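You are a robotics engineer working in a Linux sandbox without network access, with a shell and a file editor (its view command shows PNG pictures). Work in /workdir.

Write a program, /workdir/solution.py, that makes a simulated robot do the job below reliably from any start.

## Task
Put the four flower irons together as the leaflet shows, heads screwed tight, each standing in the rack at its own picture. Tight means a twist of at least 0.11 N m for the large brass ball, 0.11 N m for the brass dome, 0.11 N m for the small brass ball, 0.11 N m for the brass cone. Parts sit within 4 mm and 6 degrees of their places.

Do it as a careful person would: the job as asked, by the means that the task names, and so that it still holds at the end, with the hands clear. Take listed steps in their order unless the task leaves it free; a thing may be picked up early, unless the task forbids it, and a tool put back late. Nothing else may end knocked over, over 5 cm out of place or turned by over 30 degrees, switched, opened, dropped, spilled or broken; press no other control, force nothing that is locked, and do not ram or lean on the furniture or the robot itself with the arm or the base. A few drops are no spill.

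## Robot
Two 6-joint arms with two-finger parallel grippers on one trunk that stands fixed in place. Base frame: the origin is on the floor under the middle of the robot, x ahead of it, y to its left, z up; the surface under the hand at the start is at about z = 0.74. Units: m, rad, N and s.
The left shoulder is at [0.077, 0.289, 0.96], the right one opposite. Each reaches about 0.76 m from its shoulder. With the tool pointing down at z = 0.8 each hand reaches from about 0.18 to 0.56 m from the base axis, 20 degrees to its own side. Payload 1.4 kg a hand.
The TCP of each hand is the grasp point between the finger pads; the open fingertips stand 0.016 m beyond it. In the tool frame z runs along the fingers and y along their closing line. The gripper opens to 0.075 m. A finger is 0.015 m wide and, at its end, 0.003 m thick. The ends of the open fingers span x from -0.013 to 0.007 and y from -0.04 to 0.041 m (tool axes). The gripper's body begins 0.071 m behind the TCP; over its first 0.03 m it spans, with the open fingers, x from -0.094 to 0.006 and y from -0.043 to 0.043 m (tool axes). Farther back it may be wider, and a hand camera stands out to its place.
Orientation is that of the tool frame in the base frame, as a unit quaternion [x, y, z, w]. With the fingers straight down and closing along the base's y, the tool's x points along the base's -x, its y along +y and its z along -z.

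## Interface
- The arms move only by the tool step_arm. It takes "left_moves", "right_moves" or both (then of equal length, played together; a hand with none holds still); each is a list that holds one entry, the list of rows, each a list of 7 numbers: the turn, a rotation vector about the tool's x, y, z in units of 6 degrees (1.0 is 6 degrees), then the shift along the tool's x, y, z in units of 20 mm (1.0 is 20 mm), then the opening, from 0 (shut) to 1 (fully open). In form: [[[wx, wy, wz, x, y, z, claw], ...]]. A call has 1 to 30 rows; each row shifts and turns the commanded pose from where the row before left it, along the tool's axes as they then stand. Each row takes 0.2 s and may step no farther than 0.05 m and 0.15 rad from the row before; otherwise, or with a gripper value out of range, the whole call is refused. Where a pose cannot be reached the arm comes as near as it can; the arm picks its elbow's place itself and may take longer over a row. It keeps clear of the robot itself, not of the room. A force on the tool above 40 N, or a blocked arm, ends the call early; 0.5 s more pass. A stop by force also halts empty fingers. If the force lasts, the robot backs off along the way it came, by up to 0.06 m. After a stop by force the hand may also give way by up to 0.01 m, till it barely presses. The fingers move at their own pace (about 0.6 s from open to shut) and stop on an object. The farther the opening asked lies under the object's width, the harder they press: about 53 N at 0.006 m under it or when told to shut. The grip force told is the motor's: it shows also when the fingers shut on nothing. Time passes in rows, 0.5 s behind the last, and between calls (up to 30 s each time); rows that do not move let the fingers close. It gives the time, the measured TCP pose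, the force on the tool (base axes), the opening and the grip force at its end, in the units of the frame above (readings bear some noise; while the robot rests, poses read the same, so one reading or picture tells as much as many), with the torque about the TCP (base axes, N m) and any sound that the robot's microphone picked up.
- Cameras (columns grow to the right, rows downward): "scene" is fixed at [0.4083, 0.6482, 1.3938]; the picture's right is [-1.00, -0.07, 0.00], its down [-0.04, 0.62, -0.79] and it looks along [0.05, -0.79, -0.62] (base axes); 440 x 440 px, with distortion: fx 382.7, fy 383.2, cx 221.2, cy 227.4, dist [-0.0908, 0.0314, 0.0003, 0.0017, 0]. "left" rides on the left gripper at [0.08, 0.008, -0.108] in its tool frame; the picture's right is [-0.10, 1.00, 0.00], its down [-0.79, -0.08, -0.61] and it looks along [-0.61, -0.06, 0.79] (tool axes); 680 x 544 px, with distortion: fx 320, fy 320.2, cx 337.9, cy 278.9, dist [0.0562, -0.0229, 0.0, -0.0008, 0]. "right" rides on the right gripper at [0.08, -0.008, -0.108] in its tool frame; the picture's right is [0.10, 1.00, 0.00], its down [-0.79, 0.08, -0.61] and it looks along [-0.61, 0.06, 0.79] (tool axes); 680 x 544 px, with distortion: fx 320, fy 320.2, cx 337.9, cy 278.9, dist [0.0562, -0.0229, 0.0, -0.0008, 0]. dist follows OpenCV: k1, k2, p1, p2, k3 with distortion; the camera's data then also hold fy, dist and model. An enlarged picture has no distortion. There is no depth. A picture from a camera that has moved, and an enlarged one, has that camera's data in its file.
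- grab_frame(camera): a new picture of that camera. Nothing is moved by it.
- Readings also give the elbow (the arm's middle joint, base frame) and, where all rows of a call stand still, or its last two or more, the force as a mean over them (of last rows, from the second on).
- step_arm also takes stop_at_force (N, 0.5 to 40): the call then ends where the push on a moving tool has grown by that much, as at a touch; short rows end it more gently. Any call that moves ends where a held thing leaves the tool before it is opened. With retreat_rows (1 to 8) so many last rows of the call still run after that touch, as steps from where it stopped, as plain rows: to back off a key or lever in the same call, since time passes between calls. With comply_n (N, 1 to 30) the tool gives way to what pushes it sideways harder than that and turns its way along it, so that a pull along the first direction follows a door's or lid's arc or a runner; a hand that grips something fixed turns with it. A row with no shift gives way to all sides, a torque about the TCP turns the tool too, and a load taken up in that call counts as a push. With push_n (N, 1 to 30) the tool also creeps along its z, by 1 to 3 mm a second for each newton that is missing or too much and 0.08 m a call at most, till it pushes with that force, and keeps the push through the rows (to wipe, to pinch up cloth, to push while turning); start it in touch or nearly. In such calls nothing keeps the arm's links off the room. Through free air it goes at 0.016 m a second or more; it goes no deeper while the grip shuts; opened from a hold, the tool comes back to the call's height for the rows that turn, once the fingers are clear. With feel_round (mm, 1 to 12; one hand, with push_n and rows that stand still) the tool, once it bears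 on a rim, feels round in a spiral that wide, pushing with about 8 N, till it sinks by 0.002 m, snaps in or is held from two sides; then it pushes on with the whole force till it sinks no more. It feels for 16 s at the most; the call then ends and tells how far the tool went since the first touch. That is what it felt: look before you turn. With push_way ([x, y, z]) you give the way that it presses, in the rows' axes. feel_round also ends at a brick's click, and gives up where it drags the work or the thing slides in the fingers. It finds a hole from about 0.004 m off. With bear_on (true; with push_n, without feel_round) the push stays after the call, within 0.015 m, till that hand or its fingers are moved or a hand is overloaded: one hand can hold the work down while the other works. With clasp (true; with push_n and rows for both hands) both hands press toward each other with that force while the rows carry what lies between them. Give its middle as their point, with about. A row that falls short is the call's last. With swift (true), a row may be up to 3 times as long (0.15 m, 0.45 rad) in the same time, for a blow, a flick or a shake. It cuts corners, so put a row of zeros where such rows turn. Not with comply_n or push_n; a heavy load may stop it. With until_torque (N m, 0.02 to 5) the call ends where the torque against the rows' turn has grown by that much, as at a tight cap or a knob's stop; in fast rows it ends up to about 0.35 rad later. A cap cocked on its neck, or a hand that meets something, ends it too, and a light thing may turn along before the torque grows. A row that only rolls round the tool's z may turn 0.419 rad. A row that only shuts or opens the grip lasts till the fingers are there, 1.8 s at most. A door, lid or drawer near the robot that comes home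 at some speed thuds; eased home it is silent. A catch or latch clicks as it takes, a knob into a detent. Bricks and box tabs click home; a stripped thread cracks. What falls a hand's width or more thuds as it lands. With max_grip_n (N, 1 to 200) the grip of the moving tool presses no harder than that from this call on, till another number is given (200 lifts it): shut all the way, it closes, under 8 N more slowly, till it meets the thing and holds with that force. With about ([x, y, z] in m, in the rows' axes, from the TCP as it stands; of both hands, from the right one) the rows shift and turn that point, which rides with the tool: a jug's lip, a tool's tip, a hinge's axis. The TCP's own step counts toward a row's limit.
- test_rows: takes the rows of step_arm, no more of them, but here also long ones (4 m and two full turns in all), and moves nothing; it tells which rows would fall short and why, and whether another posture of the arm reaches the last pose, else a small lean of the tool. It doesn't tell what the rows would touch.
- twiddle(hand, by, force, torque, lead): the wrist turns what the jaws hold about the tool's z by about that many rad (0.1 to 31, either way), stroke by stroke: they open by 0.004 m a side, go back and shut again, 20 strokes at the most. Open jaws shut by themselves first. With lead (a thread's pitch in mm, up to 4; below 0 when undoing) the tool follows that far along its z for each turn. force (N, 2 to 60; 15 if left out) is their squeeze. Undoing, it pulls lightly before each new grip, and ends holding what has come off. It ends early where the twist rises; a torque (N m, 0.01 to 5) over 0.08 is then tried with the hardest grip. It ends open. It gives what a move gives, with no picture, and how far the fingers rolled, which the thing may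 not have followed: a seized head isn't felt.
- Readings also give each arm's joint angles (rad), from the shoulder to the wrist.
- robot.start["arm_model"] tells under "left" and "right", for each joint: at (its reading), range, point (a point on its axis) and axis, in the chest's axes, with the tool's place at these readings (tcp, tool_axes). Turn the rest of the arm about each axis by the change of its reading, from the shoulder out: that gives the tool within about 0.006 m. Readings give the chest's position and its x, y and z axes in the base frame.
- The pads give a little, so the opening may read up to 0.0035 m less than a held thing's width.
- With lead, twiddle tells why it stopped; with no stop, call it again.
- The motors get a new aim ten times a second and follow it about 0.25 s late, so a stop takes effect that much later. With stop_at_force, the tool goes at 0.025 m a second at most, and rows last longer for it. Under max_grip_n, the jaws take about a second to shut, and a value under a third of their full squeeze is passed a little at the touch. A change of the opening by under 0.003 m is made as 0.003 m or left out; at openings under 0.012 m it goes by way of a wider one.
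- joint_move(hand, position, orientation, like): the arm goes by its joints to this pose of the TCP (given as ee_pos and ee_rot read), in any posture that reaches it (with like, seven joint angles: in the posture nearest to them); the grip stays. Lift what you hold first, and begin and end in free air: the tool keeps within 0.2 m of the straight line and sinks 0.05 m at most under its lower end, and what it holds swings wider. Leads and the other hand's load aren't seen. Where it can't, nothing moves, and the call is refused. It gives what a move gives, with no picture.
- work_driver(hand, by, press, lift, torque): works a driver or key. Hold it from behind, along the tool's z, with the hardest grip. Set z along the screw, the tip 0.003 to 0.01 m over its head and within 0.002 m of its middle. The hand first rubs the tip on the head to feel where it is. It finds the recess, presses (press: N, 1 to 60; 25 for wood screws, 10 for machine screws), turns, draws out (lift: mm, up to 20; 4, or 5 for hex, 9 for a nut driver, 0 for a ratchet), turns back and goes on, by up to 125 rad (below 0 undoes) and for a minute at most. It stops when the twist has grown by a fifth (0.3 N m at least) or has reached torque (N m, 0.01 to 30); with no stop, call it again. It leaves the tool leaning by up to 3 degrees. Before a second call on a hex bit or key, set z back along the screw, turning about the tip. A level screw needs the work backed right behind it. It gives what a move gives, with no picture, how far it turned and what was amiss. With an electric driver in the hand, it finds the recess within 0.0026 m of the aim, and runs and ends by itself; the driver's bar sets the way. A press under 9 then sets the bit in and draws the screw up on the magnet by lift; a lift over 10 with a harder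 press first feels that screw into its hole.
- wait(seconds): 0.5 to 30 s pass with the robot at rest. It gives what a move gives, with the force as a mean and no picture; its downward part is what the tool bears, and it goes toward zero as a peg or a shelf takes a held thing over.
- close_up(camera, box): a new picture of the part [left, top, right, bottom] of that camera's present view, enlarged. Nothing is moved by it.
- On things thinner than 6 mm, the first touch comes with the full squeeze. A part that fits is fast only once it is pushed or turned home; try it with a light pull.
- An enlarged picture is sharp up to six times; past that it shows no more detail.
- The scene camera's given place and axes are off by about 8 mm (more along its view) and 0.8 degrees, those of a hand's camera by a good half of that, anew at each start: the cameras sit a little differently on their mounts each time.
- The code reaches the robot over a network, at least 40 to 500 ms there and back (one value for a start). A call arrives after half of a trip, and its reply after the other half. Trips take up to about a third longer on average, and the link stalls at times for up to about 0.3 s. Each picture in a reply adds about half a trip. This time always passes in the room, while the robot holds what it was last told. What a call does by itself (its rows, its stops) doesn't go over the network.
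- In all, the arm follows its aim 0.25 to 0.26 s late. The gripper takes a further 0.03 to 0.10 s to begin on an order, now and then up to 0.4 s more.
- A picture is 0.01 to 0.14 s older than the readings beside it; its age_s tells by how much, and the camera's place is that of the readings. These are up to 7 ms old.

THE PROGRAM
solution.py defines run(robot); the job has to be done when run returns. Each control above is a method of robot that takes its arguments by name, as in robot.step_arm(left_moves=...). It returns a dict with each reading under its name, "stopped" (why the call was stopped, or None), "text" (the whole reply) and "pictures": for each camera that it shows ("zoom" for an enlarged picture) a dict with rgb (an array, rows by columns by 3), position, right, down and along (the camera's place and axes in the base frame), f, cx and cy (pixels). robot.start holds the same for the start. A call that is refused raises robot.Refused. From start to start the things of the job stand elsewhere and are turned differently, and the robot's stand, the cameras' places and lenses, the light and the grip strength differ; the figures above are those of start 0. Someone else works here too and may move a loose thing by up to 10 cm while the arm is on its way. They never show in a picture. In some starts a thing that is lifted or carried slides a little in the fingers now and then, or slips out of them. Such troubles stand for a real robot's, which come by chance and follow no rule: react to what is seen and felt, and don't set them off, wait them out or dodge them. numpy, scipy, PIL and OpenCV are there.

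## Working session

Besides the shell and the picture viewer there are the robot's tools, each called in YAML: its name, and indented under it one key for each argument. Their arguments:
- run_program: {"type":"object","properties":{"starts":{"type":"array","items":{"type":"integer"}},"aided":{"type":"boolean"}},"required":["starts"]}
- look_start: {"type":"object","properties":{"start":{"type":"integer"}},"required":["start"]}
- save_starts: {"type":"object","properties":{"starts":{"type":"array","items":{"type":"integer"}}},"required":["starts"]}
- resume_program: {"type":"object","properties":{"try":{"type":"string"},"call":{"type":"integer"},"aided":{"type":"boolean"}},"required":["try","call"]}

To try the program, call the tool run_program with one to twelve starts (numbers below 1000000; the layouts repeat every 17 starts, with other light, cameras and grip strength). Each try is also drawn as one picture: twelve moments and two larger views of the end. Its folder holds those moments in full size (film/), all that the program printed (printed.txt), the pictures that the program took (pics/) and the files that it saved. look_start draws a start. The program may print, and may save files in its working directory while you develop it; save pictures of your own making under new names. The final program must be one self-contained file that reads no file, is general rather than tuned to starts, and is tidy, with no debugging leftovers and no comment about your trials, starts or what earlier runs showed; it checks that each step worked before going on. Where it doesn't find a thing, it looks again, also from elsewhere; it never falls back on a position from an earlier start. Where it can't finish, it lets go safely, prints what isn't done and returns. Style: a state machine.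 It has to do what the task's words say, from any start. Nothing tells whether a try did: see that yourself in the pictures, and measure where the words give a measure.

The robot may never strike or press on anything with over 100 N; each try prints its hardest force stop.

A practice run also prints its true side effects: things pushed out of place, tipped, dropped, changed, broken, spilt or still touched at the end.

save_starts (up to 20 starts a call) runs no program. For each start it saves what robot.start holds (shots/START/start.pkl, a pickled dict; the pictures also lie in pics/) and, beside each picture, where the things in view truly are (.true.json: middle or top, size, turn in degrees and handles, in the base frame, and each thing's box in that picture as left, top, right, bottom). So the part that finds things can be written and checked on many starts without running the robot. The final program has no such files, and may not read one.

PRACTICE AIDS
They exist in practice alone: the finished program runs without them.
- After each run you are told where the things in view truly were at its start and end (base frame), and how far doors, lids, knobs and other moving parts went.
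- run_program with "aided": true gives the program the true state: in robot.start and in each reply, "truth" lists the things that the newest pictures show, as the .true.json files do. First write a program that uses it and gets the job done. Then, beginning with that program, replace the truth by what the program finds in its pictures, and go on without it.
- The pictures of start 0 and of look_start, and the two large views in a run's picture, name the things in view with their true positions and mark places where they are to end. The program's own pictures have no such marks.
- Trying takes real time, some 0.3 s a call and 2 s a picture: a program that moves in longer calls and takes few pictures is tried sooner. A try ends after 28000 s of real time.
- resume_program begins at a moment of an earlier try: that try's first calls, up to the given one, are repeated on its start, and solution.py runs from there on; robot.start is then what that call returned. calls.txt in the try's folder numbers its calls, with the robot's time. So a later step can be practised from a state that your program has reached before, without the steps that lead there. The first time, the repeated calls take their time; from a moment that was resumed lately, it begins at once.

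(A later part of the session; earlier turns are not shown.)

```bash
cd /workdir && ls -la . src dev && wc -l src/* dev/*.py && cat src/a_geometry.py
```

```text
.:
total 2348
drwxr-xr-x  8 agent agent    4096 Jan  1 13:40 .
drwxr-xr-x 22 root  root     4096 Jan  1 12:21 ..
drwxr-xr-x  4 agent agent    4096 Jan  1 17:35 dev
-rw-r--r--  1 agent agent 1813031 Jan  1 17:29 m1.png
-rw-r--r--  1 agent agent  548350 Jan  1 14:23 m2.png
drwxr-xr-x  2 agent agent    4096 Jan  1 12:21 pics
drwxr-xr-x 28 agent agent    4096 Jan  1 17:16 runs
drwxr-xr-x 19 agent agent    4096 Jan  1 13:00 shots
-rw-r--r--  1 agent agent     463 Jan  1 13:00 show_truth.py
-rw-r--r--  1 agent agent    1498 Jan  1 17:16 solution.py
drwxr-xr-x  2 agent agent    4096 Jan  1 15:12 src
drwxr-xr-x  3 agent agent    4096 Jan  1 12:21 start0

dev:
total 152
drwxr-xr-x 4 agent agent  4096 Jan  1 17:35 .
drwxr-xr-x 8 agent agent  4096 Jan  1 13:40 ..
drwxr-xr-x 2 agent agent  4096 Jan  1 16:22 __pycache__
-rw-r--r-- 1 agent agent  1298 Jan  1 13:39 colours.py
-rw-r--r-- 1 agent agent  2553 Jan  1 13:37 errfit.py
-rw-r--r-- 1 agent agent  2501 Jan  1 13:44 errfit2.py
-rw-r--r-- 1 agent agent  3073 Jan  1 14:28 errfit3.py
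-rw-r--r-- 1 agent agent 14613 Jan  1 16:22 exp.py
-rw-r--r-- 1 agent agent  1336 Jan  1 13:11 kin.py
-rw-r--r-- 1 agent agent  4061 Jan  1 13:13 lib.py
-rw-r--r-- 1 agent agent   735 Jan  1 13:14 mont.py
drwxr-xr-x 2 agent agent  4096 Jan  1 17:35 old_src
-rw-r--r-- 1 agent agent   982 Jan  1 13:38 ortho.py
-rw-r--r-- 1 agent agent  1156 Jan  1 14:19 plot.py
-rw-r--r-- 1 agent agent  1301 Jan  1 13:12 pnp0.py
-rw-r--r-- 1 agent agent   873 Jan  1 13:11 reach.py
-rw-r--r-- 1 agent agent  2707 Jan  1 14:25 refine.py
-rw-r--r-- 1 agent agent  4690 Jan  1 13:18 sfm.py
-rw-r--r-- 1 agent agent  1253 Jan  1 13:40 src.py
-rw-r--r-- 1 agent agent  2066 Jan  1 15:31 t_body.py
-rw-r--r-- 1 agent agent  1401 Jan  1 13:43 t_cal.py
-rw-r--r-- 1 agent agent  1714 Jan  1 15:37 t_dome.py
-rw-r--r-- 1 agent agent  1695 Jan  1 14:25 t_fing.py
-rw-r--r-- 1 agent agent   722 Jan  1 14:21 t_fric.py
-rw-r--r-- 1 agent agent  1215 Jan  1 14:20 t_fric2.py
-rw-r--r-- 1 agent agent  1090 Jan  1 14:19 t_hand.py
-rw-r--r-- 1 agent agent  3725 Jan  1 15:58 t_inrack.py
-rw-r--r-- 1 agent agent   626 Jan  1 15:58 t_inrack2.py
-rw-r--r-- 1 agent agent   738 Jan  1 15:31 t_probe.py
-rw-r--r-- 1 agent agent  3108 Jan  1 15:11 t_prof.py
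-rw-r--r-- 1 agent agent   785 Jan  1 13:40 t_rack.py
-rw-r--r-- 1 agent agent  1194 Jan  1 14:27 t_rack2.py
-rw-r--r-- 1 agent agent   751 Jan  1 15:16 t_reach2.py
-rw-r--r-- 1 agent agent   686 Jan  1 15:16 t_reach3.py

src:
total 60
drwxr-xr-x 2 agent agent  4096 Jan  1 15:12 .
drwxr-xr-x 8 agent agent  4096 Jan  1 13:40 ..
-rw-r--r-- 1 agent agent  7282 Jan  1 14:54 a_geometry.py
-rw-r--r-- 1 agent agent 22813 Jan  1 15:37 b_vision.py
-rw-r--r-- 1 agent agent  1194 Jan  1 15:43 c_parts.py
-rw-r--r-- 1 agent agent  5653 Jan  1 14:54 d_calibration.py
-rw-r--r-- 1 agent agent  7459 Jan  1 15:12 e_arm.py
   196 src/a_geometry.py
   434 src/b_vision.py
    26 src/c_parts.py
   116 src/d_calibration.py
   154 src/e_arm.py
    21 dev/colours.py
    44 dev/errfit.py
    35 dev/errfit2.py
    40 dev/errfit3.py
   199 dev/exp.py
    31 dev/kin.py
    72 dev/lib.py
    13 dev/mont.py
    17 dev/ortho.py
    16 dev/plot.py
    20 dev/pnp0.py
    18 dev/reach.py
    44 dev/refine.py
    70 dev/sfm.py
    19 dev/src.py
    41 dev/t_body.py
    20 dev/t_cal.py
    22 dev/t_dome.py
    29 dev/t_fing.py
    17 dev/t_fric.py
    16 dev/t_fric2.py
    17 dev/t_hand.py
    62 dev/t_inrack.py
    10 dev/t_inrack2.py
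    13 dev/t_probe.py
    42 dev/t_prof.py
    14 dev/t_rack.py
    18 dev/t_rack2.py
    15 dev/t_reach2.py
    14 dev/t_reach3.py
  1935 total
import cv2
import numpy as np
from scipy.spatial.transform import Rotation

MM = 0.001
DEG = np.pi / 180
EX, EY, UP = np.eye(3)
TABLE_Z = 0.74
HANDS = ("left", "right")


# ---------------------------------------------------------------- geometry

def unit(v):
    v = np.asarray(v, float)
    return v / np.maximum(np.linalg.norm(v, axis=-1, keepdims=True), 1e-12)


def norm(v):
    return float(np.linalg.norm(v))


def flat(v):
    return np.array([v[0], v[1], 0.0])


def heading(v):
    return float(np.arctan2(v[1], v[0]))


def wrap(angle):
    return (angle + np.pi) % (2 * np.pi) - np.pi


def angle_between(a, b):
    return float(np.arccos(np.clip(unit(a) @ unit(b), -1, 1)))


def rot(vector):
    return cv2.Rodrigues(np.asarray(vector, float))[0]


def rotvec(matrix):
    return Rotation.from_matrix(matrix).as_rotvec()


def turning(a, b):
    """The smallest rotation that takes direction a to direction b."""
    axis = np.cross(unit(a), unit(b))
    if norm(axis) < 1e-9:
        axis = np.cross(a, EX if abs(a[0]) < 0.9 else EY)
    return rot(unit(axis) * angle_between(a, b))


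class Pose:
    """A rigid placement, or an array of them: axes R (as columns) and origin p."""

    def __init__(self, R=None, p=(0, 0, 0)):
        self.R = np.eye(3) if R is None else np.asarray(R, float)
        self.p = np.asarray(p, float)

    def __matmul__(self, other):
        return Pose(self.R @ other.R, (self.R @ other.p[..., None])[..., 0] + self.p)

    def __getitem__(self, pick):
        return Pose(self.R[pick], self.p[pick])

    @property
    def axis(self):
        return self.R[..., 2]

    def inv(self):
        back = np.swapaxes(self.R, -1, -2)
        return Pose(back, -(back @ self.p[..., None])[..., 0])

    def at(self, points):
        return np.asarray(points, float) @ self.R.T + self.p

    def local(self, points):
        return (np.asarray(points, float) - self.p) @ self.R

    def shifted(self, shift):
        return Pose(self.R, self.p + shift)

    def turned(self, R, about):
        return Pose(R, about - R @ about) @ self

    def nudged(self, twist):
        """Moved by a twist: a shift, then a rotation vector about the origin."""
        return Pose(rot(twist[3:]) @ self.R, self.p + twist[:3])

    def minus(self, other):
        return np.r_[self.p - other.p, rotvec(self.R @ other.R.T)]

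    def towards(self, other, share):
        return self.nudged(other.minus(self) * share)


def stack(poses):
    return Pose([pose.R for pose in poses], [pose.p for pose in poses])


def spin(axis, angle):
    """Rotations about the x, y or z axis (0, 1, 2) by an array of angles."""
    i, j = (axis + 1) % 3, (axis + 2) % 3
    R = np.zeros(np.shape(angle) + (3, 3))
    R[..., axis, axis] = 1
    R[..., i, i] = R[..., j, j] = np.cos(angle)
    R[..., j, i], R[..., i, j] = np.sin(angle), -np.sin(angle)
    return R


def along(point, axis):
    """The pose of a round part with its foot at point and its z along axis."""
    return Pose(turning(UP, axis), point)


def hand_axes(azimuth, pitch, roll=0.0):
    """Tool axes: pointing down, pitched outward, turned to azimuth, rolled."""
    return spin(2, azimuth) @ spin(1, np.pi - pitch) @ spin(2, roll)


# ---------------------------------------------------------------- kinematics

class Chain:
    """One arm's kinematics in closed form, with both arms' joint angles in the same sense."""

    def __init__(self, model, chest):
        point = np.array(model["point"]) + chest
        self.sign = np.array([model["axis"][0][2], 1, 1, 1, model["axis"][0][2], model["axis"][0][2]])
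        self.zero = np.array([0, 0, 0, 0, np.pi / 2, 0])
        self.low, self.high = np.sort([self.angles(ends) for ends in np.array(model["range"]).T], axis=0)
        self.base = np.r_[point[0, :2], point[1, 2]]
        self.lead = norm(point[1] - self.base)
        self.upper, self.fore = norm(point[3] - point[1]), norm(point[4] - point[3])
        q = self.angles(model["at"])
        self.bend = np.arccos((point[4, 2] - point[3, 2]) / self.fore) - q[1] - q[2]
        hand = spin(2, q[0]) @ spin(1, q[1] + q[2] + q[3]) @ UP
        self.neck = (point[5] - point[4]) @ hand
        self.tip = np.array(model["tool_axes"]) @ (model["tcp"] + chest - point[4] - self.neck * hand)

    def angles(self, reading):
        return self.sign * (np.asarray(reading, float)[[0, 1, 3, 4, 5, 6]] - self.zero)

    def frames(self, q):
        """The tool's pose, and a point on each joint's axis and that axis."""
        q = np.moveaxis(np.asarray(q, float), -1, 0)
        plane = spin(2, q[0])
        out, side, up = plane[..., 0], plane[..., 1], plane[..., 2]

        def link(length, angle):
            return length * (out * np.sin(angle)[..., None] + up * np.cos(angle)[..., None])

        shoulder = self.base + self.lead * out
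        elbow = shoulder + link(self.upper, q[1])
        wrist = elbow + link(self.fore, q[1] + q[2] + self.bend)
        centre = wrist + link(self.neck, q[1] + q[2] + q[3])
        pitched = plane @ spin(1, q[1] + q[2] + q[3])
        R = pitched @ spin(0, q[4]) @ spin(2, q[5])
        points = np.stack([self.base + 0 * out, shoulder, elbow, wrist, centre, centre], -2)
        axes = np.stack([up, side, side, side, pitched[..., 0], R[..., 2]], -2)
        return Pose(R, centre + R @ self.tip), points, axes

    def pose(self, q):
        return self.frames(q)[0]

    def solve(self, pose):
        """Joint angles for tool poses, and the room left to the nearest limit (rad; under 0: none)."""
        centre = pose.p - pose.R @ self.tip - self.base
        azimuth = np.arctan2(centre[..., 1], centre[..., 0])
        R = spin(2, -azimuth) @ pose.R
        pitch = np.arctan2(R[..., 0, 2], R[..., 2, 2]) % (2 * np.pi)
        yaw = -np.arcsin(np.clip(R[..., 1, 2], -1, 1))
        roll = np.arctan2(R[..., 1, 0], R[..., 1, 1])
        out = np.hypot(centre[..., 0], centre[..., 1]) - self.lead - self.neck * np.sin(pitch)
        up = centre[..., 2] - self.neck * np.cos(pitch)
        reach = np.hypot(out, up)
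        cosine = (reach ** 2 - self.upper ** 2 - self.fore ** 2) / (2 * self.upper * self.fore)
        knee = np.arccos(np.clip(cosine, -1, 1))
        lift = np.arctan2(out, up) - np.arctan2(self.fore * np.sin(knee), self.upper + self.fore * np.cos(knee))
        q = np.stack([azimuth, lift, knee - self.bend, wrap(pitch - lift - knee + self.bend), yaw, roll], -1)
        room = np.minimum(q - self.low, self.high - q).min(-1)
        return q, np.minimum(room, 12 * (self.upper + self.fore - 0.004 - reach))

    def twists(self, q, about):
        """How a point that rides on the tool shifts and turns with each joint."""
        _, points, axes = self.frames(q)
        return np.r_[np.cross(axes, about - points).T, axes.T]

    def loads(self, q):
        """Rough moments of the arm's own weight about its joints (N m)."""
        tool, points, axes = self.frames(q)
        middles = (points[..., 1:3, :] + points[..., 2:4, :]) / 2
        lumps = np.concatenate([middles, points[..., 4:, :], (tool @ Pose(p=[-0.035, 0, -0.09])).p[..., None, :]], -2)
        borne = np.triu(np.ones((6, 5)), -1) * [11.8, 8.8, 3.9, 3.4, 5.9]
        return (np.cross(UP, borne @ lumps - borne.sum(1)[:, None] * points) * axes).sum(-1)
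```

```bash
cd /workdir && cat src/b_vision.py
```

```text
# ---------------------------------------------------------------- pictures

BINS = 16
EDGE = 4.2


def log_colours(rgb, blur):
    """Log brightness, red against blue, and green against both."""
    r, g, b = cv2.split(np.log(cv2.GaussianBlur(rgb.astype(np.float32), (0, 0), blur) + 4))
    return cv2.merge([(r + g + b) / 3, r - b, g - (r + b) / 2])


def sample(image, uv):
    """An image's values at an array of pixel places."""
    places = np.float32(uv).reshape(-1, 2)
    padded = np.r_[places, np.zeros((512 - len(places) % 512, 2), np.float32)].reshape(-1, 512, 2)
    values = cv2.remap(image, padded, None, cv2.INTER_LINEAR, borderMode=cv2.BORDER_REPLICATE)
    return values.reshape(-1, *image.shape[2:])[:len(places)].reshape(np.shape(uv)[:-1] + image.shape[2:])


class Picture:
    """An undistorted picture with its camera, colours taken against the table's tint."""

    def __init__(self, data, tint):
        rgb = np.ascontiguousarray(data["rgb"])
        self.f, self.centre = float(data["f"]), np.array([data["cx"], data["cy"]], float)
        self.hidden = np.zeros(rgb.shape[:2], np.uint8)
        if "dist" in data:
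            lens = np.array([[self.f, 0, data["cx"]], [0, data["fy"], data["cy"]], [0, 0, 1]])
            ideal = np.array([[self.f, 0, data["cx"]], [0, self.f, data["cy"]], [0, 0, 1]])
            maps = cv2.initUndistortRectifyMap(lens, np.array(data["dist"], float), None, ideal,
                                               rgb.shape[1::-1], cv2.CV_32FC1)
            rgb = cv2.remap(rgb, *maps, cv2.INTER_LINEAR, borderMode=cv2.BORDER_REPLICATE)
            self.hidden = cv2.dilate(cv2.remap(self.hidden, *maps, cv2.INTER_NEAREST, borderValue=1), np.ones((5, 5)))
        axes = np.array([data["right"], data["down"], data["along"]], float).T
        self.told = Pose(Rotation.from_matrix(axes).as_matrix(), data["position"])
        self.pose = self.told
        self.rgb = rgb
        self.size = np.array(rgb.shape[1::-1])
        self.colours = log_colours(rgb, 0.9) - np.float32([0, *tint])
        balance = np.exp([-tint[0] / 2, -tint[1], tint[0] / 2])[:, None]
        mix = np.float32(balance * [[1, 1, -0.5], [1, 0, 1], [1, -1, -0.5]])
        signal = cv2.GaussianBlur(rgb.astype(np.float32), (0, 0), 0.9) @ mix
        grain = 2.1 * np.percentile(np.abs(signal[::3, 2::3] - signal[::3, :-2:3]) / 2, 35, axis=(0, 1))
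        self.signal = signal / np.maximum(grain, [0.5, 0.2, 0.15]).astype(np.float32)
        self._stuff, self._fields, self._edges = {}, {}, None

    def project(self, points):
        local = self.pose.local(points)
        return local[..., :2] / np.maximum(local[..., 2:], 1e-3) * self.f + self.centre

    def rays(self, uv):
        xy = (np.asarray(uv, float) - self.centre) / self.f
        return unit(np.concatenate([xy, np.ones_like(xy[..., :1])], -1) @ self.pose.R.T)

    def on_level(self, uv, z):
        ray = self.rays(uv)
        return self.pose.p + ray * (z - self.pose.p[2]) / np.minimum(ray[..., 2:], -1e-3)

    def shows(self, points, margin=3):
        """Which points lie in the picture and are not behind the hand."""
        uv = self.project(points)
        inside = np.all((uv > margin) & (uv < self.size - 1 - margin), -1)
        col, row = np.moveaxis(np.clip(uv, 0, self.size - 1).astype(int), -1, 0)
        return inside & (self.pose.local(points)[..., 2] > 0.02) & (self.hidden[row, col] == 0)

    def stuff(self, name):
        """How well each pixel's colour fits a material, from 0 to 1."""
        if name not in self._stuff:
            _, warm, green = cv2.split(cv2.GaussianBlur(self.colours, (0, 0), 1.2))
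            yellow = green - 0.05 * warm

            def above(value, low, high):
                return np.clip((value - low) / (high - low), 0, 1)

            not_leaf = above(-green + 0.3 * warm, -0.12, -0.04)
            self._stuff[name] = {
                "wood": lambda: above(warm, 0.15, 0.32) * above(-yellow, -0.10, -0.06) * above(yellow, -0.12, -0.06),
                "brass": lambda: above(warm, 0.25, 0.45) * above(yellow, 0.04, 0.075) * not_leaf,
                "warm": lambda: above(warm, 0.15, 0.32) * above(yellow, -0.12, -0.06) * not_leaf,
                "grey": lambda: above(-warm, -0.40, -0.22),
                "any": lambda: np.ones_like(warm),
            }[name]().astype(np.float32)
        return self._stuff[name]

    def bounds(self, material, uv, normal):
        """Which of these edge points could bound the material, their normals pointing out of it."""
        inner = sample(self.stuff(material), uv - 3 * normal)
        outer = sample(self.stuff(material), uv + 3 * normal) if material == "brass" else 0
        return inner - outer > 0.35

    def edges(self):
        """Edge pixels and their normals."""
        if self._edges is None:
            gx, gy = (cv2.Sobel(self.signal, -1, *order, scale=0.125) for order in ((1, 0), (0, 1)))
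            xx, yy, xy = ((a * b) @ np.ones(3, np.float32) for a, b in ((gx, gx), (gy, gy), (gx, gy)))
            strength = np.sqrt((xx + yy + np.hypot(xx - yy, 2 * xy)) / 2)
            rows, cols = np.nonzero((strength > EDGE) & (self.hidden == 0))
            turn = np.arctan2(2 * xy[rows, cols], (xx - yy)[rows, cols]) / 2
            uv, normal = np.c_[cols, rows], np.c_[np.cos(turn), np.sin(turn)]
            here = strength[rows, cols]
            ridge = (here >= sample(strength, uv + normal)) & (here >= sample(strength, uv - normal))
            self._edges = uv[ridge], normal[ridge]
        return self._edges

    def field(self, material):
        """For each direction of the outward normal, the distance to a material's nearest edge."""
        if material not in self._fields:
            uv, normal = self.edges()
            uv, normal = np.r_[uv, uv], np.r_[normal, -normal]
            keep = self.bounds(material, uv, normal)
            uv, turn = uv[keep], np.arctan2(normal[keep, 1], normal[keep, 0])
            layers = []
            for k in range(BINS):
                free = np.ones(self.hidden.shape, np.uint8)
                col, row = uv[np.abs(wrap(turn - 2 * np.pi * k / BINS)) < 20 * DEG].T
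                free[row, col] = 0
                layers.append(np.minimum(cv2.distanceTransform(free, cv2.DIST_L2, 3), 250).astype(np.uint8))
            self._fields[material] = np.array(layers)
        return self._fields[material]


# ---------------------------------------------------------------- shapes

class Outline:
    """Edge points of a shape as a camera sees them, each with a normal across its sight line."""

    def __init__(self, points, normals, material, contrast=0, weight=1.0):
        count = len(points)
        self.points, self.normals = np.reshape(points, (count, 3)), np.reshape(normals, (count, 3))
        self.material = np.broadcast_to(material, count)
        self.contrast = np.broadcast_to(contrast, count)
        self.weight = np.broadcast_to(weight, count)

    def parts(self):
        return self.points, self.normals, self.material, self.contrast, self.weight

    def __len__(self):
        return len(self.points)

    def __getitem__(self, pick):
        return Outline(*(part[pick] for part in self.parts()))

    def __add__(self, other):
        return Outline(*(np.concatenate(pair) for pair in zip(self.parts(), other.parts())))

    def placed(self, pose):
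        return Outline(pose.at(self.points), self.normals @ pose.R.T, *self.parts()[2:])


def crease(points, tangents, outward, eye, *looks):
    """The outline of a sharp edge, its normals turned to the outward side."""
    normals = unit(np.cross(points - eye, tangents))
    flip = np.where((normals * outward).sum(-1, keepdims=True) < 0, -1, 1)
    return Outline(points, normals * flip, *looks)


def circle(centre, radius, eye, step, side, *looks):
    turn = np.linspace(0, 2 * np.pi, max(12, int(2 * np.pi * radius / step)), endpoint=False)
    radial = np.c_[np.cos(turn), np.sin(turn), 0 * turn]
    return crease(centre + radius * radial, np.cross(UP, radial), side * radial, eye, *looks)


def segment(a, b, outward, eye, step, *looks):
    a, b = np.asarray(a, float), np.asarray(b, float)
    share = np.linspace(0, 1, max(2, int(norm(b - a) / step)) + 2)[1:-1, None]
    return crease(a + share * (b - a), unit(b - a), np.asarray(outward, float), eye, *looks)


def arc(centre, width, height, start, end):
    """Profile points (radius, height) on an ellipse, by angle from its lowest point."""
    turn = np.linspace(start, end, 25) * DEG
    return list(zip(width * np.sin(turn), centre - height * np.cos(turn)))


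class Turned:
    """A round part, given by its profile (radius, height; mm) and the rims that show as edges."""

    def __init__(self, profile, rims, material, bore=None):
        self.profile = np.array(profile, float) * MM
        self.rims = np.array(rims, float) * MM
        self.material, self.bore = material, bore
        self.length, self.radius = self.profile[:, 1].max(), self.profile[:, 0].max()
        self.middle = UP * self.length / 2
        run = np.r_[0, np.cumsum(np.linalg.norm(np.diff(self.profile, axis=0), axis=1))]
        stations = np.arange(0.1 * MM, run[-1], 0.25 * MM)
        self.r, self.s = (np.interp(stations, run, column) for column in self.profile.T)
        slope = unit(np.diff(self.profile, axis=0))[np.searchsorted(run, stations) - 1]
        self.nr, self.ns = slope[:, 1], -slope[:, 0]

    def radius_at(self, s):
        return np.interp(s, self.profile[:, 1], self.profile[:, 0], left=-1, right=-1)

    def material_at(self, s):
        return np.full(len(s), self.material)

    def covers(self, points, eye, start=0.8 * MM):
        """Which points (in the part's frame) the part hides from the eye."""
        way = unit(eye - points)
        level = np.maximum((way[:, :2] ** 2).sum(1), 1e-9)
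        nearest = -(points[:, :2] * way[:, :2]).sum(1) / level
        half = np.sqrt(np.maximum(nearest ** 2 - ((points[:, :2] ** 2).sum(1) - self.radius ** 2) / level, 0))
        ends = np.sort((np.array([[0], [self.length]]) - points[:, 2]) / (way[:, 2] + 1e-9), axis=0)
        enter = np.maximum(np.maximum(nearest - half, ends[0]), start)
        leave = np.minimum(np.minimum(nearest + half, ends[1]), np.linalg.norm(eye - points, axis=1))
        reach = enter[:, None] + np.linspace(0.01, 0.99, 32) * (leave - enter)[:, None]
        probes = points[:, None] + way[:, None] * reach[..., None]
        depth = self.radius_at(probes[..., 2]) - np.hypot(probes[..., 0], probes[..., 1])
        return (leave > enter) & (depth > 0.1 * MM).any(1)

    def outline(self, eye, step):
        out, bearing = max(np.hypot(eye[0], eye[1]), 1e-6), heading(eye)
        lean = self.nr * self.r - self.ns * (eye[2] - self.s)
        ring = np.linspace(0, np.pi, 60)
        facing = self.nr[:, None] * out * np.cos(ring) - lean[:, None]
        convex = self.nr[:-1] * self.ns[1:] >= self.ns[:-1] * self.nr[1:]
        rows, cols = np.nonzero((facing[1:] * facing[:-1] < 0) & convex[:, None])
        grazed = np.flatnonzero(np.abs(lean) < np.abs(self.nr) * out)
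        turn = np.r_[np.arccos(lean[grazed] / (self.nr[grazed] * out)), ring[cols]]
        before, after = np.abs(facing[rows, cols]), np.abs(facing[rows + 1, cols])
        nr, ns = (np.tile(np.r_[n[grazed], n[rows] * after + n[rows + 1] * before], 2) for n in (self.nr, self.ns))
        rows = np.tile(np.r_[grazed, rows], 2)
        turn = bearing + np.r_[turn, -turn]
        radial = np.c_[np.cos(turn), np.sin(turn), 0 * turn]
        points = radial * self.r[rows, None] + UP * self.s[rows, None]
        normals = unit(radial * nr[:, None] + UP * ns[:, None])
        sight = unit(points - eye)
        normals = unit(normals - sight * (normals * sight).sum(1, keepdims=True))
        edge = Outline(points, normals, "")
        for radius, height in self.rims:
            edge += circle(UP * height, radius, eye, step / 2, 1, "")
        sight = unit(self.middle - eye)
        across = unit(np.cross(sight, UP + 1e-3 * EX))
        cells = np.floor((edge.points - eye) @ np.c_[across, np.cross(sight, across)] / step)
        edge = edge[np.unique(np.c_[cells, np.round(edge.normals)] @ [1e6, 1e2, 9, 3, 1], return_index=True)[1]]
        edge = edge[~self.covers(edge.points, eye)]
        if self.bore and (eye[2] - self.bore[1] * MM) * (self.bore[1] * MM - self.middle[2]) > 0:
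            edge += circle(UP * self.bore[1] * MM, self.bore[0] * MM, eye, step, -1, "")
        inner = self.covers(edge.points + 0.7 * MM * edge.normals, eye, -1)
        material = self.material_at(edge.points[:, 2])
        return Outline(edge.points, edge.normals, np.where(inner & (material == "brass"), "warm", material), 0,
                       np.where(inner & (material != "grey"), 0.3, 1.0))


class Rack:
    """The rack: x along its row of holes, the pictures on its -y side, z up from the table."""

    HALF, TOP = np.array([0.1448, 0.02985]), 0.048
    PLATE_HALF, PLATE_FOOT, PLATE_TOP = np.array([0.1495, 0.0446]), 0.0021, 0.0074
    HOLES_X, HOLE_RADIUS = (-0.105, -0.035, 0.035, 0.105), 0.01174
    middle, radius = UP * 0.03, 0.15

    def covers(self, points, eye, start=1.5 * MM):
        way = unit(eye - points)
        way[np.abs(way) < 1e-9] = 1e-9
        low = (np.r_[-self.HALF, self.PLATE_TOP] + 0.3 * MM - points) / way
        high = (np.r_[self.HALF, self.TOP] - 0.3 * MM - points) / way
        enter, leave = np.minimum(low, high).max(1), np.maximum(low, high).min(1)
        return (leave > enter) & (leave > start)

    def outline(self, eye, step):
        edge = Outline(np.zeros((0, 3)), np.zeros((0, 3)), "wood")
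        for x in self.HOLES_X:
            edge += circle(np.array([x, 0, self.TOP]), self.HOLE_RADIUS, eye, step * 0.6, -1, "wood", -1)
        for out in (EX, EY, -EX, -EY):
            side = np.cross(UP, out)
            for half, top, foot, looks in ((self.HALF, self.TOP, self.PLATE_TOP, ("wood", 0)),
                                           (self.PLATE_HALF, self.PLATE_TOP, self.PLATE_FOOT, ("grey", 1))):
                a, b = (out - side) * np.r_[half, 0], (out + side) * np.r_[half, 0]
                if (eye - a) @ out < 0:
                    edge += segment(a + UP * top, b + UP * top, out, eye, step, *looks)
                elif out @ EX or top < self.TOP:
                    edge += segment(a + UP * foot, b + UP * foot, out - UP, eye, step, *looks)
                if top == self.TOP and ((eye - b) @ out < 0) != ((eye - b) @ side < 0):
                    edge += segment(b + UP * foot, b + UP * top, out + side, eye, step, *looks)
        return edge[~self.covers(edge.points, eye)]


class Fingers:
    """Both fingers at an opening, in the tool's frame, as the hand's own camera sees them."""

    EDGE = MM * np.array([(7, 21.7, -48), (7, 16.6, -35), (7, 8.3, -15), (7, 5.2, 0), (7, 3, 14.5), (7, 0.5, 16),
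                          (-4.3, 0, 16), (-28.6, 1.6, -5), (-47.4, 3.2, -25), (-60, 3.9, -29.5)])
    middle, radius = np.zeros(3), 0.06

    def __init__(self, width):
        self.edges = [(self.EDGE + EY * width / 2) * [1, side, 1] for side in (1, -1)]

    def outline(self, eye, step):
        edge = Outline(np.zeros((0, 3)), np.zeros((0, 3)), "grey")
        for side, points in zip((1, -1), self.edges):
                edge += segment(a, b, side * np.cross(a - eye, b - a), eye, step, "grey", 1)
        return edge

    def shadow(self, picture, tool):
        """The pixels of a picture that the fingers and their rail hide."""
        rail = MM * np.array([(7, -70, -53), (7, 70, -53), (7, 70, -110), (7, -70, -110)])
        mask = np.zeros(picture.hidden.shape, np.uint8)
        for corners in [rail] + [np.r_[edge, edge[:1] * [1, 1, 1.3] - 0.05 * EX, edge[:1] * [1, 1.1, 1.2]]
                                 for edge in self.edges]:
            polygon = [np.rint(picture.project(tool.at(corners))).astype(np.int32)]
            cv2.fillPoly(mask, polygon, 1)
            cv2.polylines(mask, polygon, True, 1, int(4 + 0.006 * picture.f))
        return mask


# ---------------------------------------------------------------- fitting shapes to pictures

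def spread(shift, turn, axes=np.eye(3)):
    """A pose's covariance from its standard errors along and about the given axes."""
    both = np.kron(np.eye(2), axes)
    return both @ np.diag(np.r_[np.broadcast_to(shift, 3), np.broadcast_to(turn, 3)] ** 2) @ both.T


class Sight:
    """A shape's outline in one picture, and how it moves there when the shape's pose changes."""

    def __init__(self, picture, shape, pose, pivot, in_front, spacing=5):
        eye = picture.pose.p
        step = max(spacing * norm(pose.at(shape.middle) - eye) / picture.f, shape.radius / 60)
        edge = shape.outline(pose.local(eye), step).placed(pose)
        self.whole = max(edge.weight.sum(), 1)
        edge = edge[picture.shows(edge.points)]
        for other, place in in_front:
            for rim in (-1.0 * MM, 1.0 * MM):
                edge = edge[~other.covers(place.local(edge.points + rim * edge.normals), place.local(eye))]
        self.picture, self.edge = picture, edge
        local = picture.pose.local(edge.points)
        self.uv = picture.project(edge.points)
        self.normal = unit((edge.normals @ picture.pose.R)[:, :2])
        lens = np.zeros((len(edge), 2, 3))
        lens[:, 0, 0] = lens[:, 1, 1] = 1
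        lens[:, :, 2] = -local[:, :2] / local[:, 2:]
        lens = (lens * picture.f / local[:, 2, None, None]) @ picture.pose.R.T
        self.flow = np.concatenate([lens, np.cross((edge.points - pivot)[:, None], lens)], 2)
        self.slope = np.einsum("na,nak->nk", self.normal, self.flow)

    def match(self, twists, blur):
        """How well the outline meets the picture's edges after each twist."""
        uv = self.uv + np.einsum("nak,mk->mna", self.flow, twists, optimize=True)
        col, row = np.moveaxis(np.clip(uv + 0.5, 0, self.picture.size - 1).astype(int), -1, 0)
        layer = np.rint(np.arctan2(self.normal[:, 1], self.normal[:, 0]) * BINS / 2 / np.pi).astype(int) % BINS
        worth = np.exp(-0.5 * (np.arange(256) / blur) ** 2)
        total = np.zeros(len(twists))
        for material in set(self.edge.material):
            pick = self.edge.material == material
            gaps = self.picture.field(material)[layer[pick], row[:, pick], col[:, pick]]
            total += worth[gaps] @ self.edge.weight[pick]
        return total

    def offsets(self, reach):
        """How far along its normal each point's edge lies (pixels), and whether one was found."""
        picture, count = self.picture, len(self.uv)
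        span = np.arange(-reach - 1.5, reach + 1.6, 0.5)
        line = self.uv[:, None] + span[:, None] * self.normal[:, None]
        tangent = self.normal[:, None, ::-1] * [1, -1]
        signal = sum(sample(picture.signal, line + k * tangent) for k in (-1.5, 0, 1.5)) / 3
        change = (signal[:, 4:] - signal[:, :-4]) / 2
        strength = np.linalg.norm(change, axis=2)
        left, here, right = strength[:, :-2], strength[:, 1:-1], strength[:, 2:]
        place = span[3:-3] + 0.25 * (left - right) / np.minimum(left - 2 * here + right, -1e-9)
        good = (here >= left) & (here > right) & (here > 0.7 * EDGE)
        good &= self.edge.contrast[:, None] * change[:, 1:-1, 0] >= 0
        for material in set(self.edge.material):
            pick = self.edge.material == material
            good[pick] &= picture.bounds(material, line[pick, 3:-3], self.normal[pick, None])
        merit = good * np.sqrt(here) * np.exp(-0.5 * (span[3:-3] / (0.6 * reach)) ** 2)
        best = merit.argmax(1)
        return np.clip(place[np.arange(count), best], -reach, reach), good.any(1)


class Fit:
    """Where a shape was found, how surely, and how much of its outline bears that out."""

    def __init__(self, pose, information, support, seen):
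        self.pose, self.information, self.support, self.seen = pose, information, support, seen


def search(sights, covariance, tries=1500):
    """The twist, within the given uncertainty, that best lays the outlines on the edges."""
    random = np.random.default_rng(0)
    values, vectors = np.linalg.eigh(covariance)
    root = vectors * np.sqrt(np.maximum(values, 0))
    flow = np.concatenate([sight.flow for sight in sights]) @ root
    gains, modes = np.linalg.eigh(np.einsum("nak,nal->kl", flow, flow) / len(flow))
    root, gains = root @ modes, np.sqrt(np.maximum(gains, 1e-12))
    total = sum(sight.edge.weight.sum() for sight in sights)
    blur = np.clip(gains.max() / 4, 1.5, 8)
    guesses = np.r_[np.zeros((1, 6)), 1.3 * random.normal(size=(tries, 6))]
    while True:
        merit = sum(sight.match(guesses @ root.T, blur) for sight in sights) / total
        merit -= 0.004 * (guesses ** 2).sum(1)
        best = guesses[np.argsort(-merit)[:24]]
        if blur <= 1.0:
            return root @ best[0]
        jitter = np.minimum(0.8 * blur / gains, 0.6) * random.normal(size=(600, 6))
        guesses = np.r_[best, np.tile(best, (25, 1)) + jitter * random.uniform(0.2, 1, (600, 1))]
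        blur *= 0.75


def fit(shape, guess, covariance, pictures, in_front=(), tries=1500):
    """Fit a shape to pictures, starting from a guess whose covariance is about the shape's middle."""
    centre = Pose(p=shape.middle)
    prior = pose = guess @ centre
    stiffness = np.linalg.inv(covariance + 1e-12 * np.eye(6))

    def look(spacing):
        sights = [Sight(picture, shape, pose @ centre.inv(), pose.p, in_front, spacing) for picture in pictures]
        return [sight for sight in sights if len(sight.edge) >= 8]

    if tries and look(8):
        pose = pose.nudged(search(look(8), covariance, tries))
    result = Fit(guess, np.zeros((6, 6)), 0.0, 0.0)
    for reach in (6, 5, 4, 3, 3):
        sights = look(4)
        if not sights:
            break
        gap, found = (np.concatenate(part) for part in zip(*(sight.offsets(reach) for sight in sights)))
        slope = np.concatenate([sight.slope for sight in sights])
        weight = np.concatenate([sight.edge.weight for sight in sights])
        twist = np.zeros(6)
        for _ in range(4):
            miss = gap - slope @ twist
            trust = found * weight / (1 + (miss / (0.3 * reach)) ** 2) * min(1, 40 / len(gap))
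            information = (slope.T * trust) @ slope / 0.6 ** 2
            pull = (slope.T * trust) @ gap / 0.6 ** 2 - stiffness @ pose.minus(prior)
            twist = np.linalg.solve(information + stiffness, pull)
        pose = pose.nudged(twist)
        support = weight @ (found & (np.abs(gap - slope @ twist) < 1.5)) / weight.sum()
        result = Fit(pose @ centre.inv(), information, support, weight.sum() / sum(s.whole for s in sights))
    return result
```

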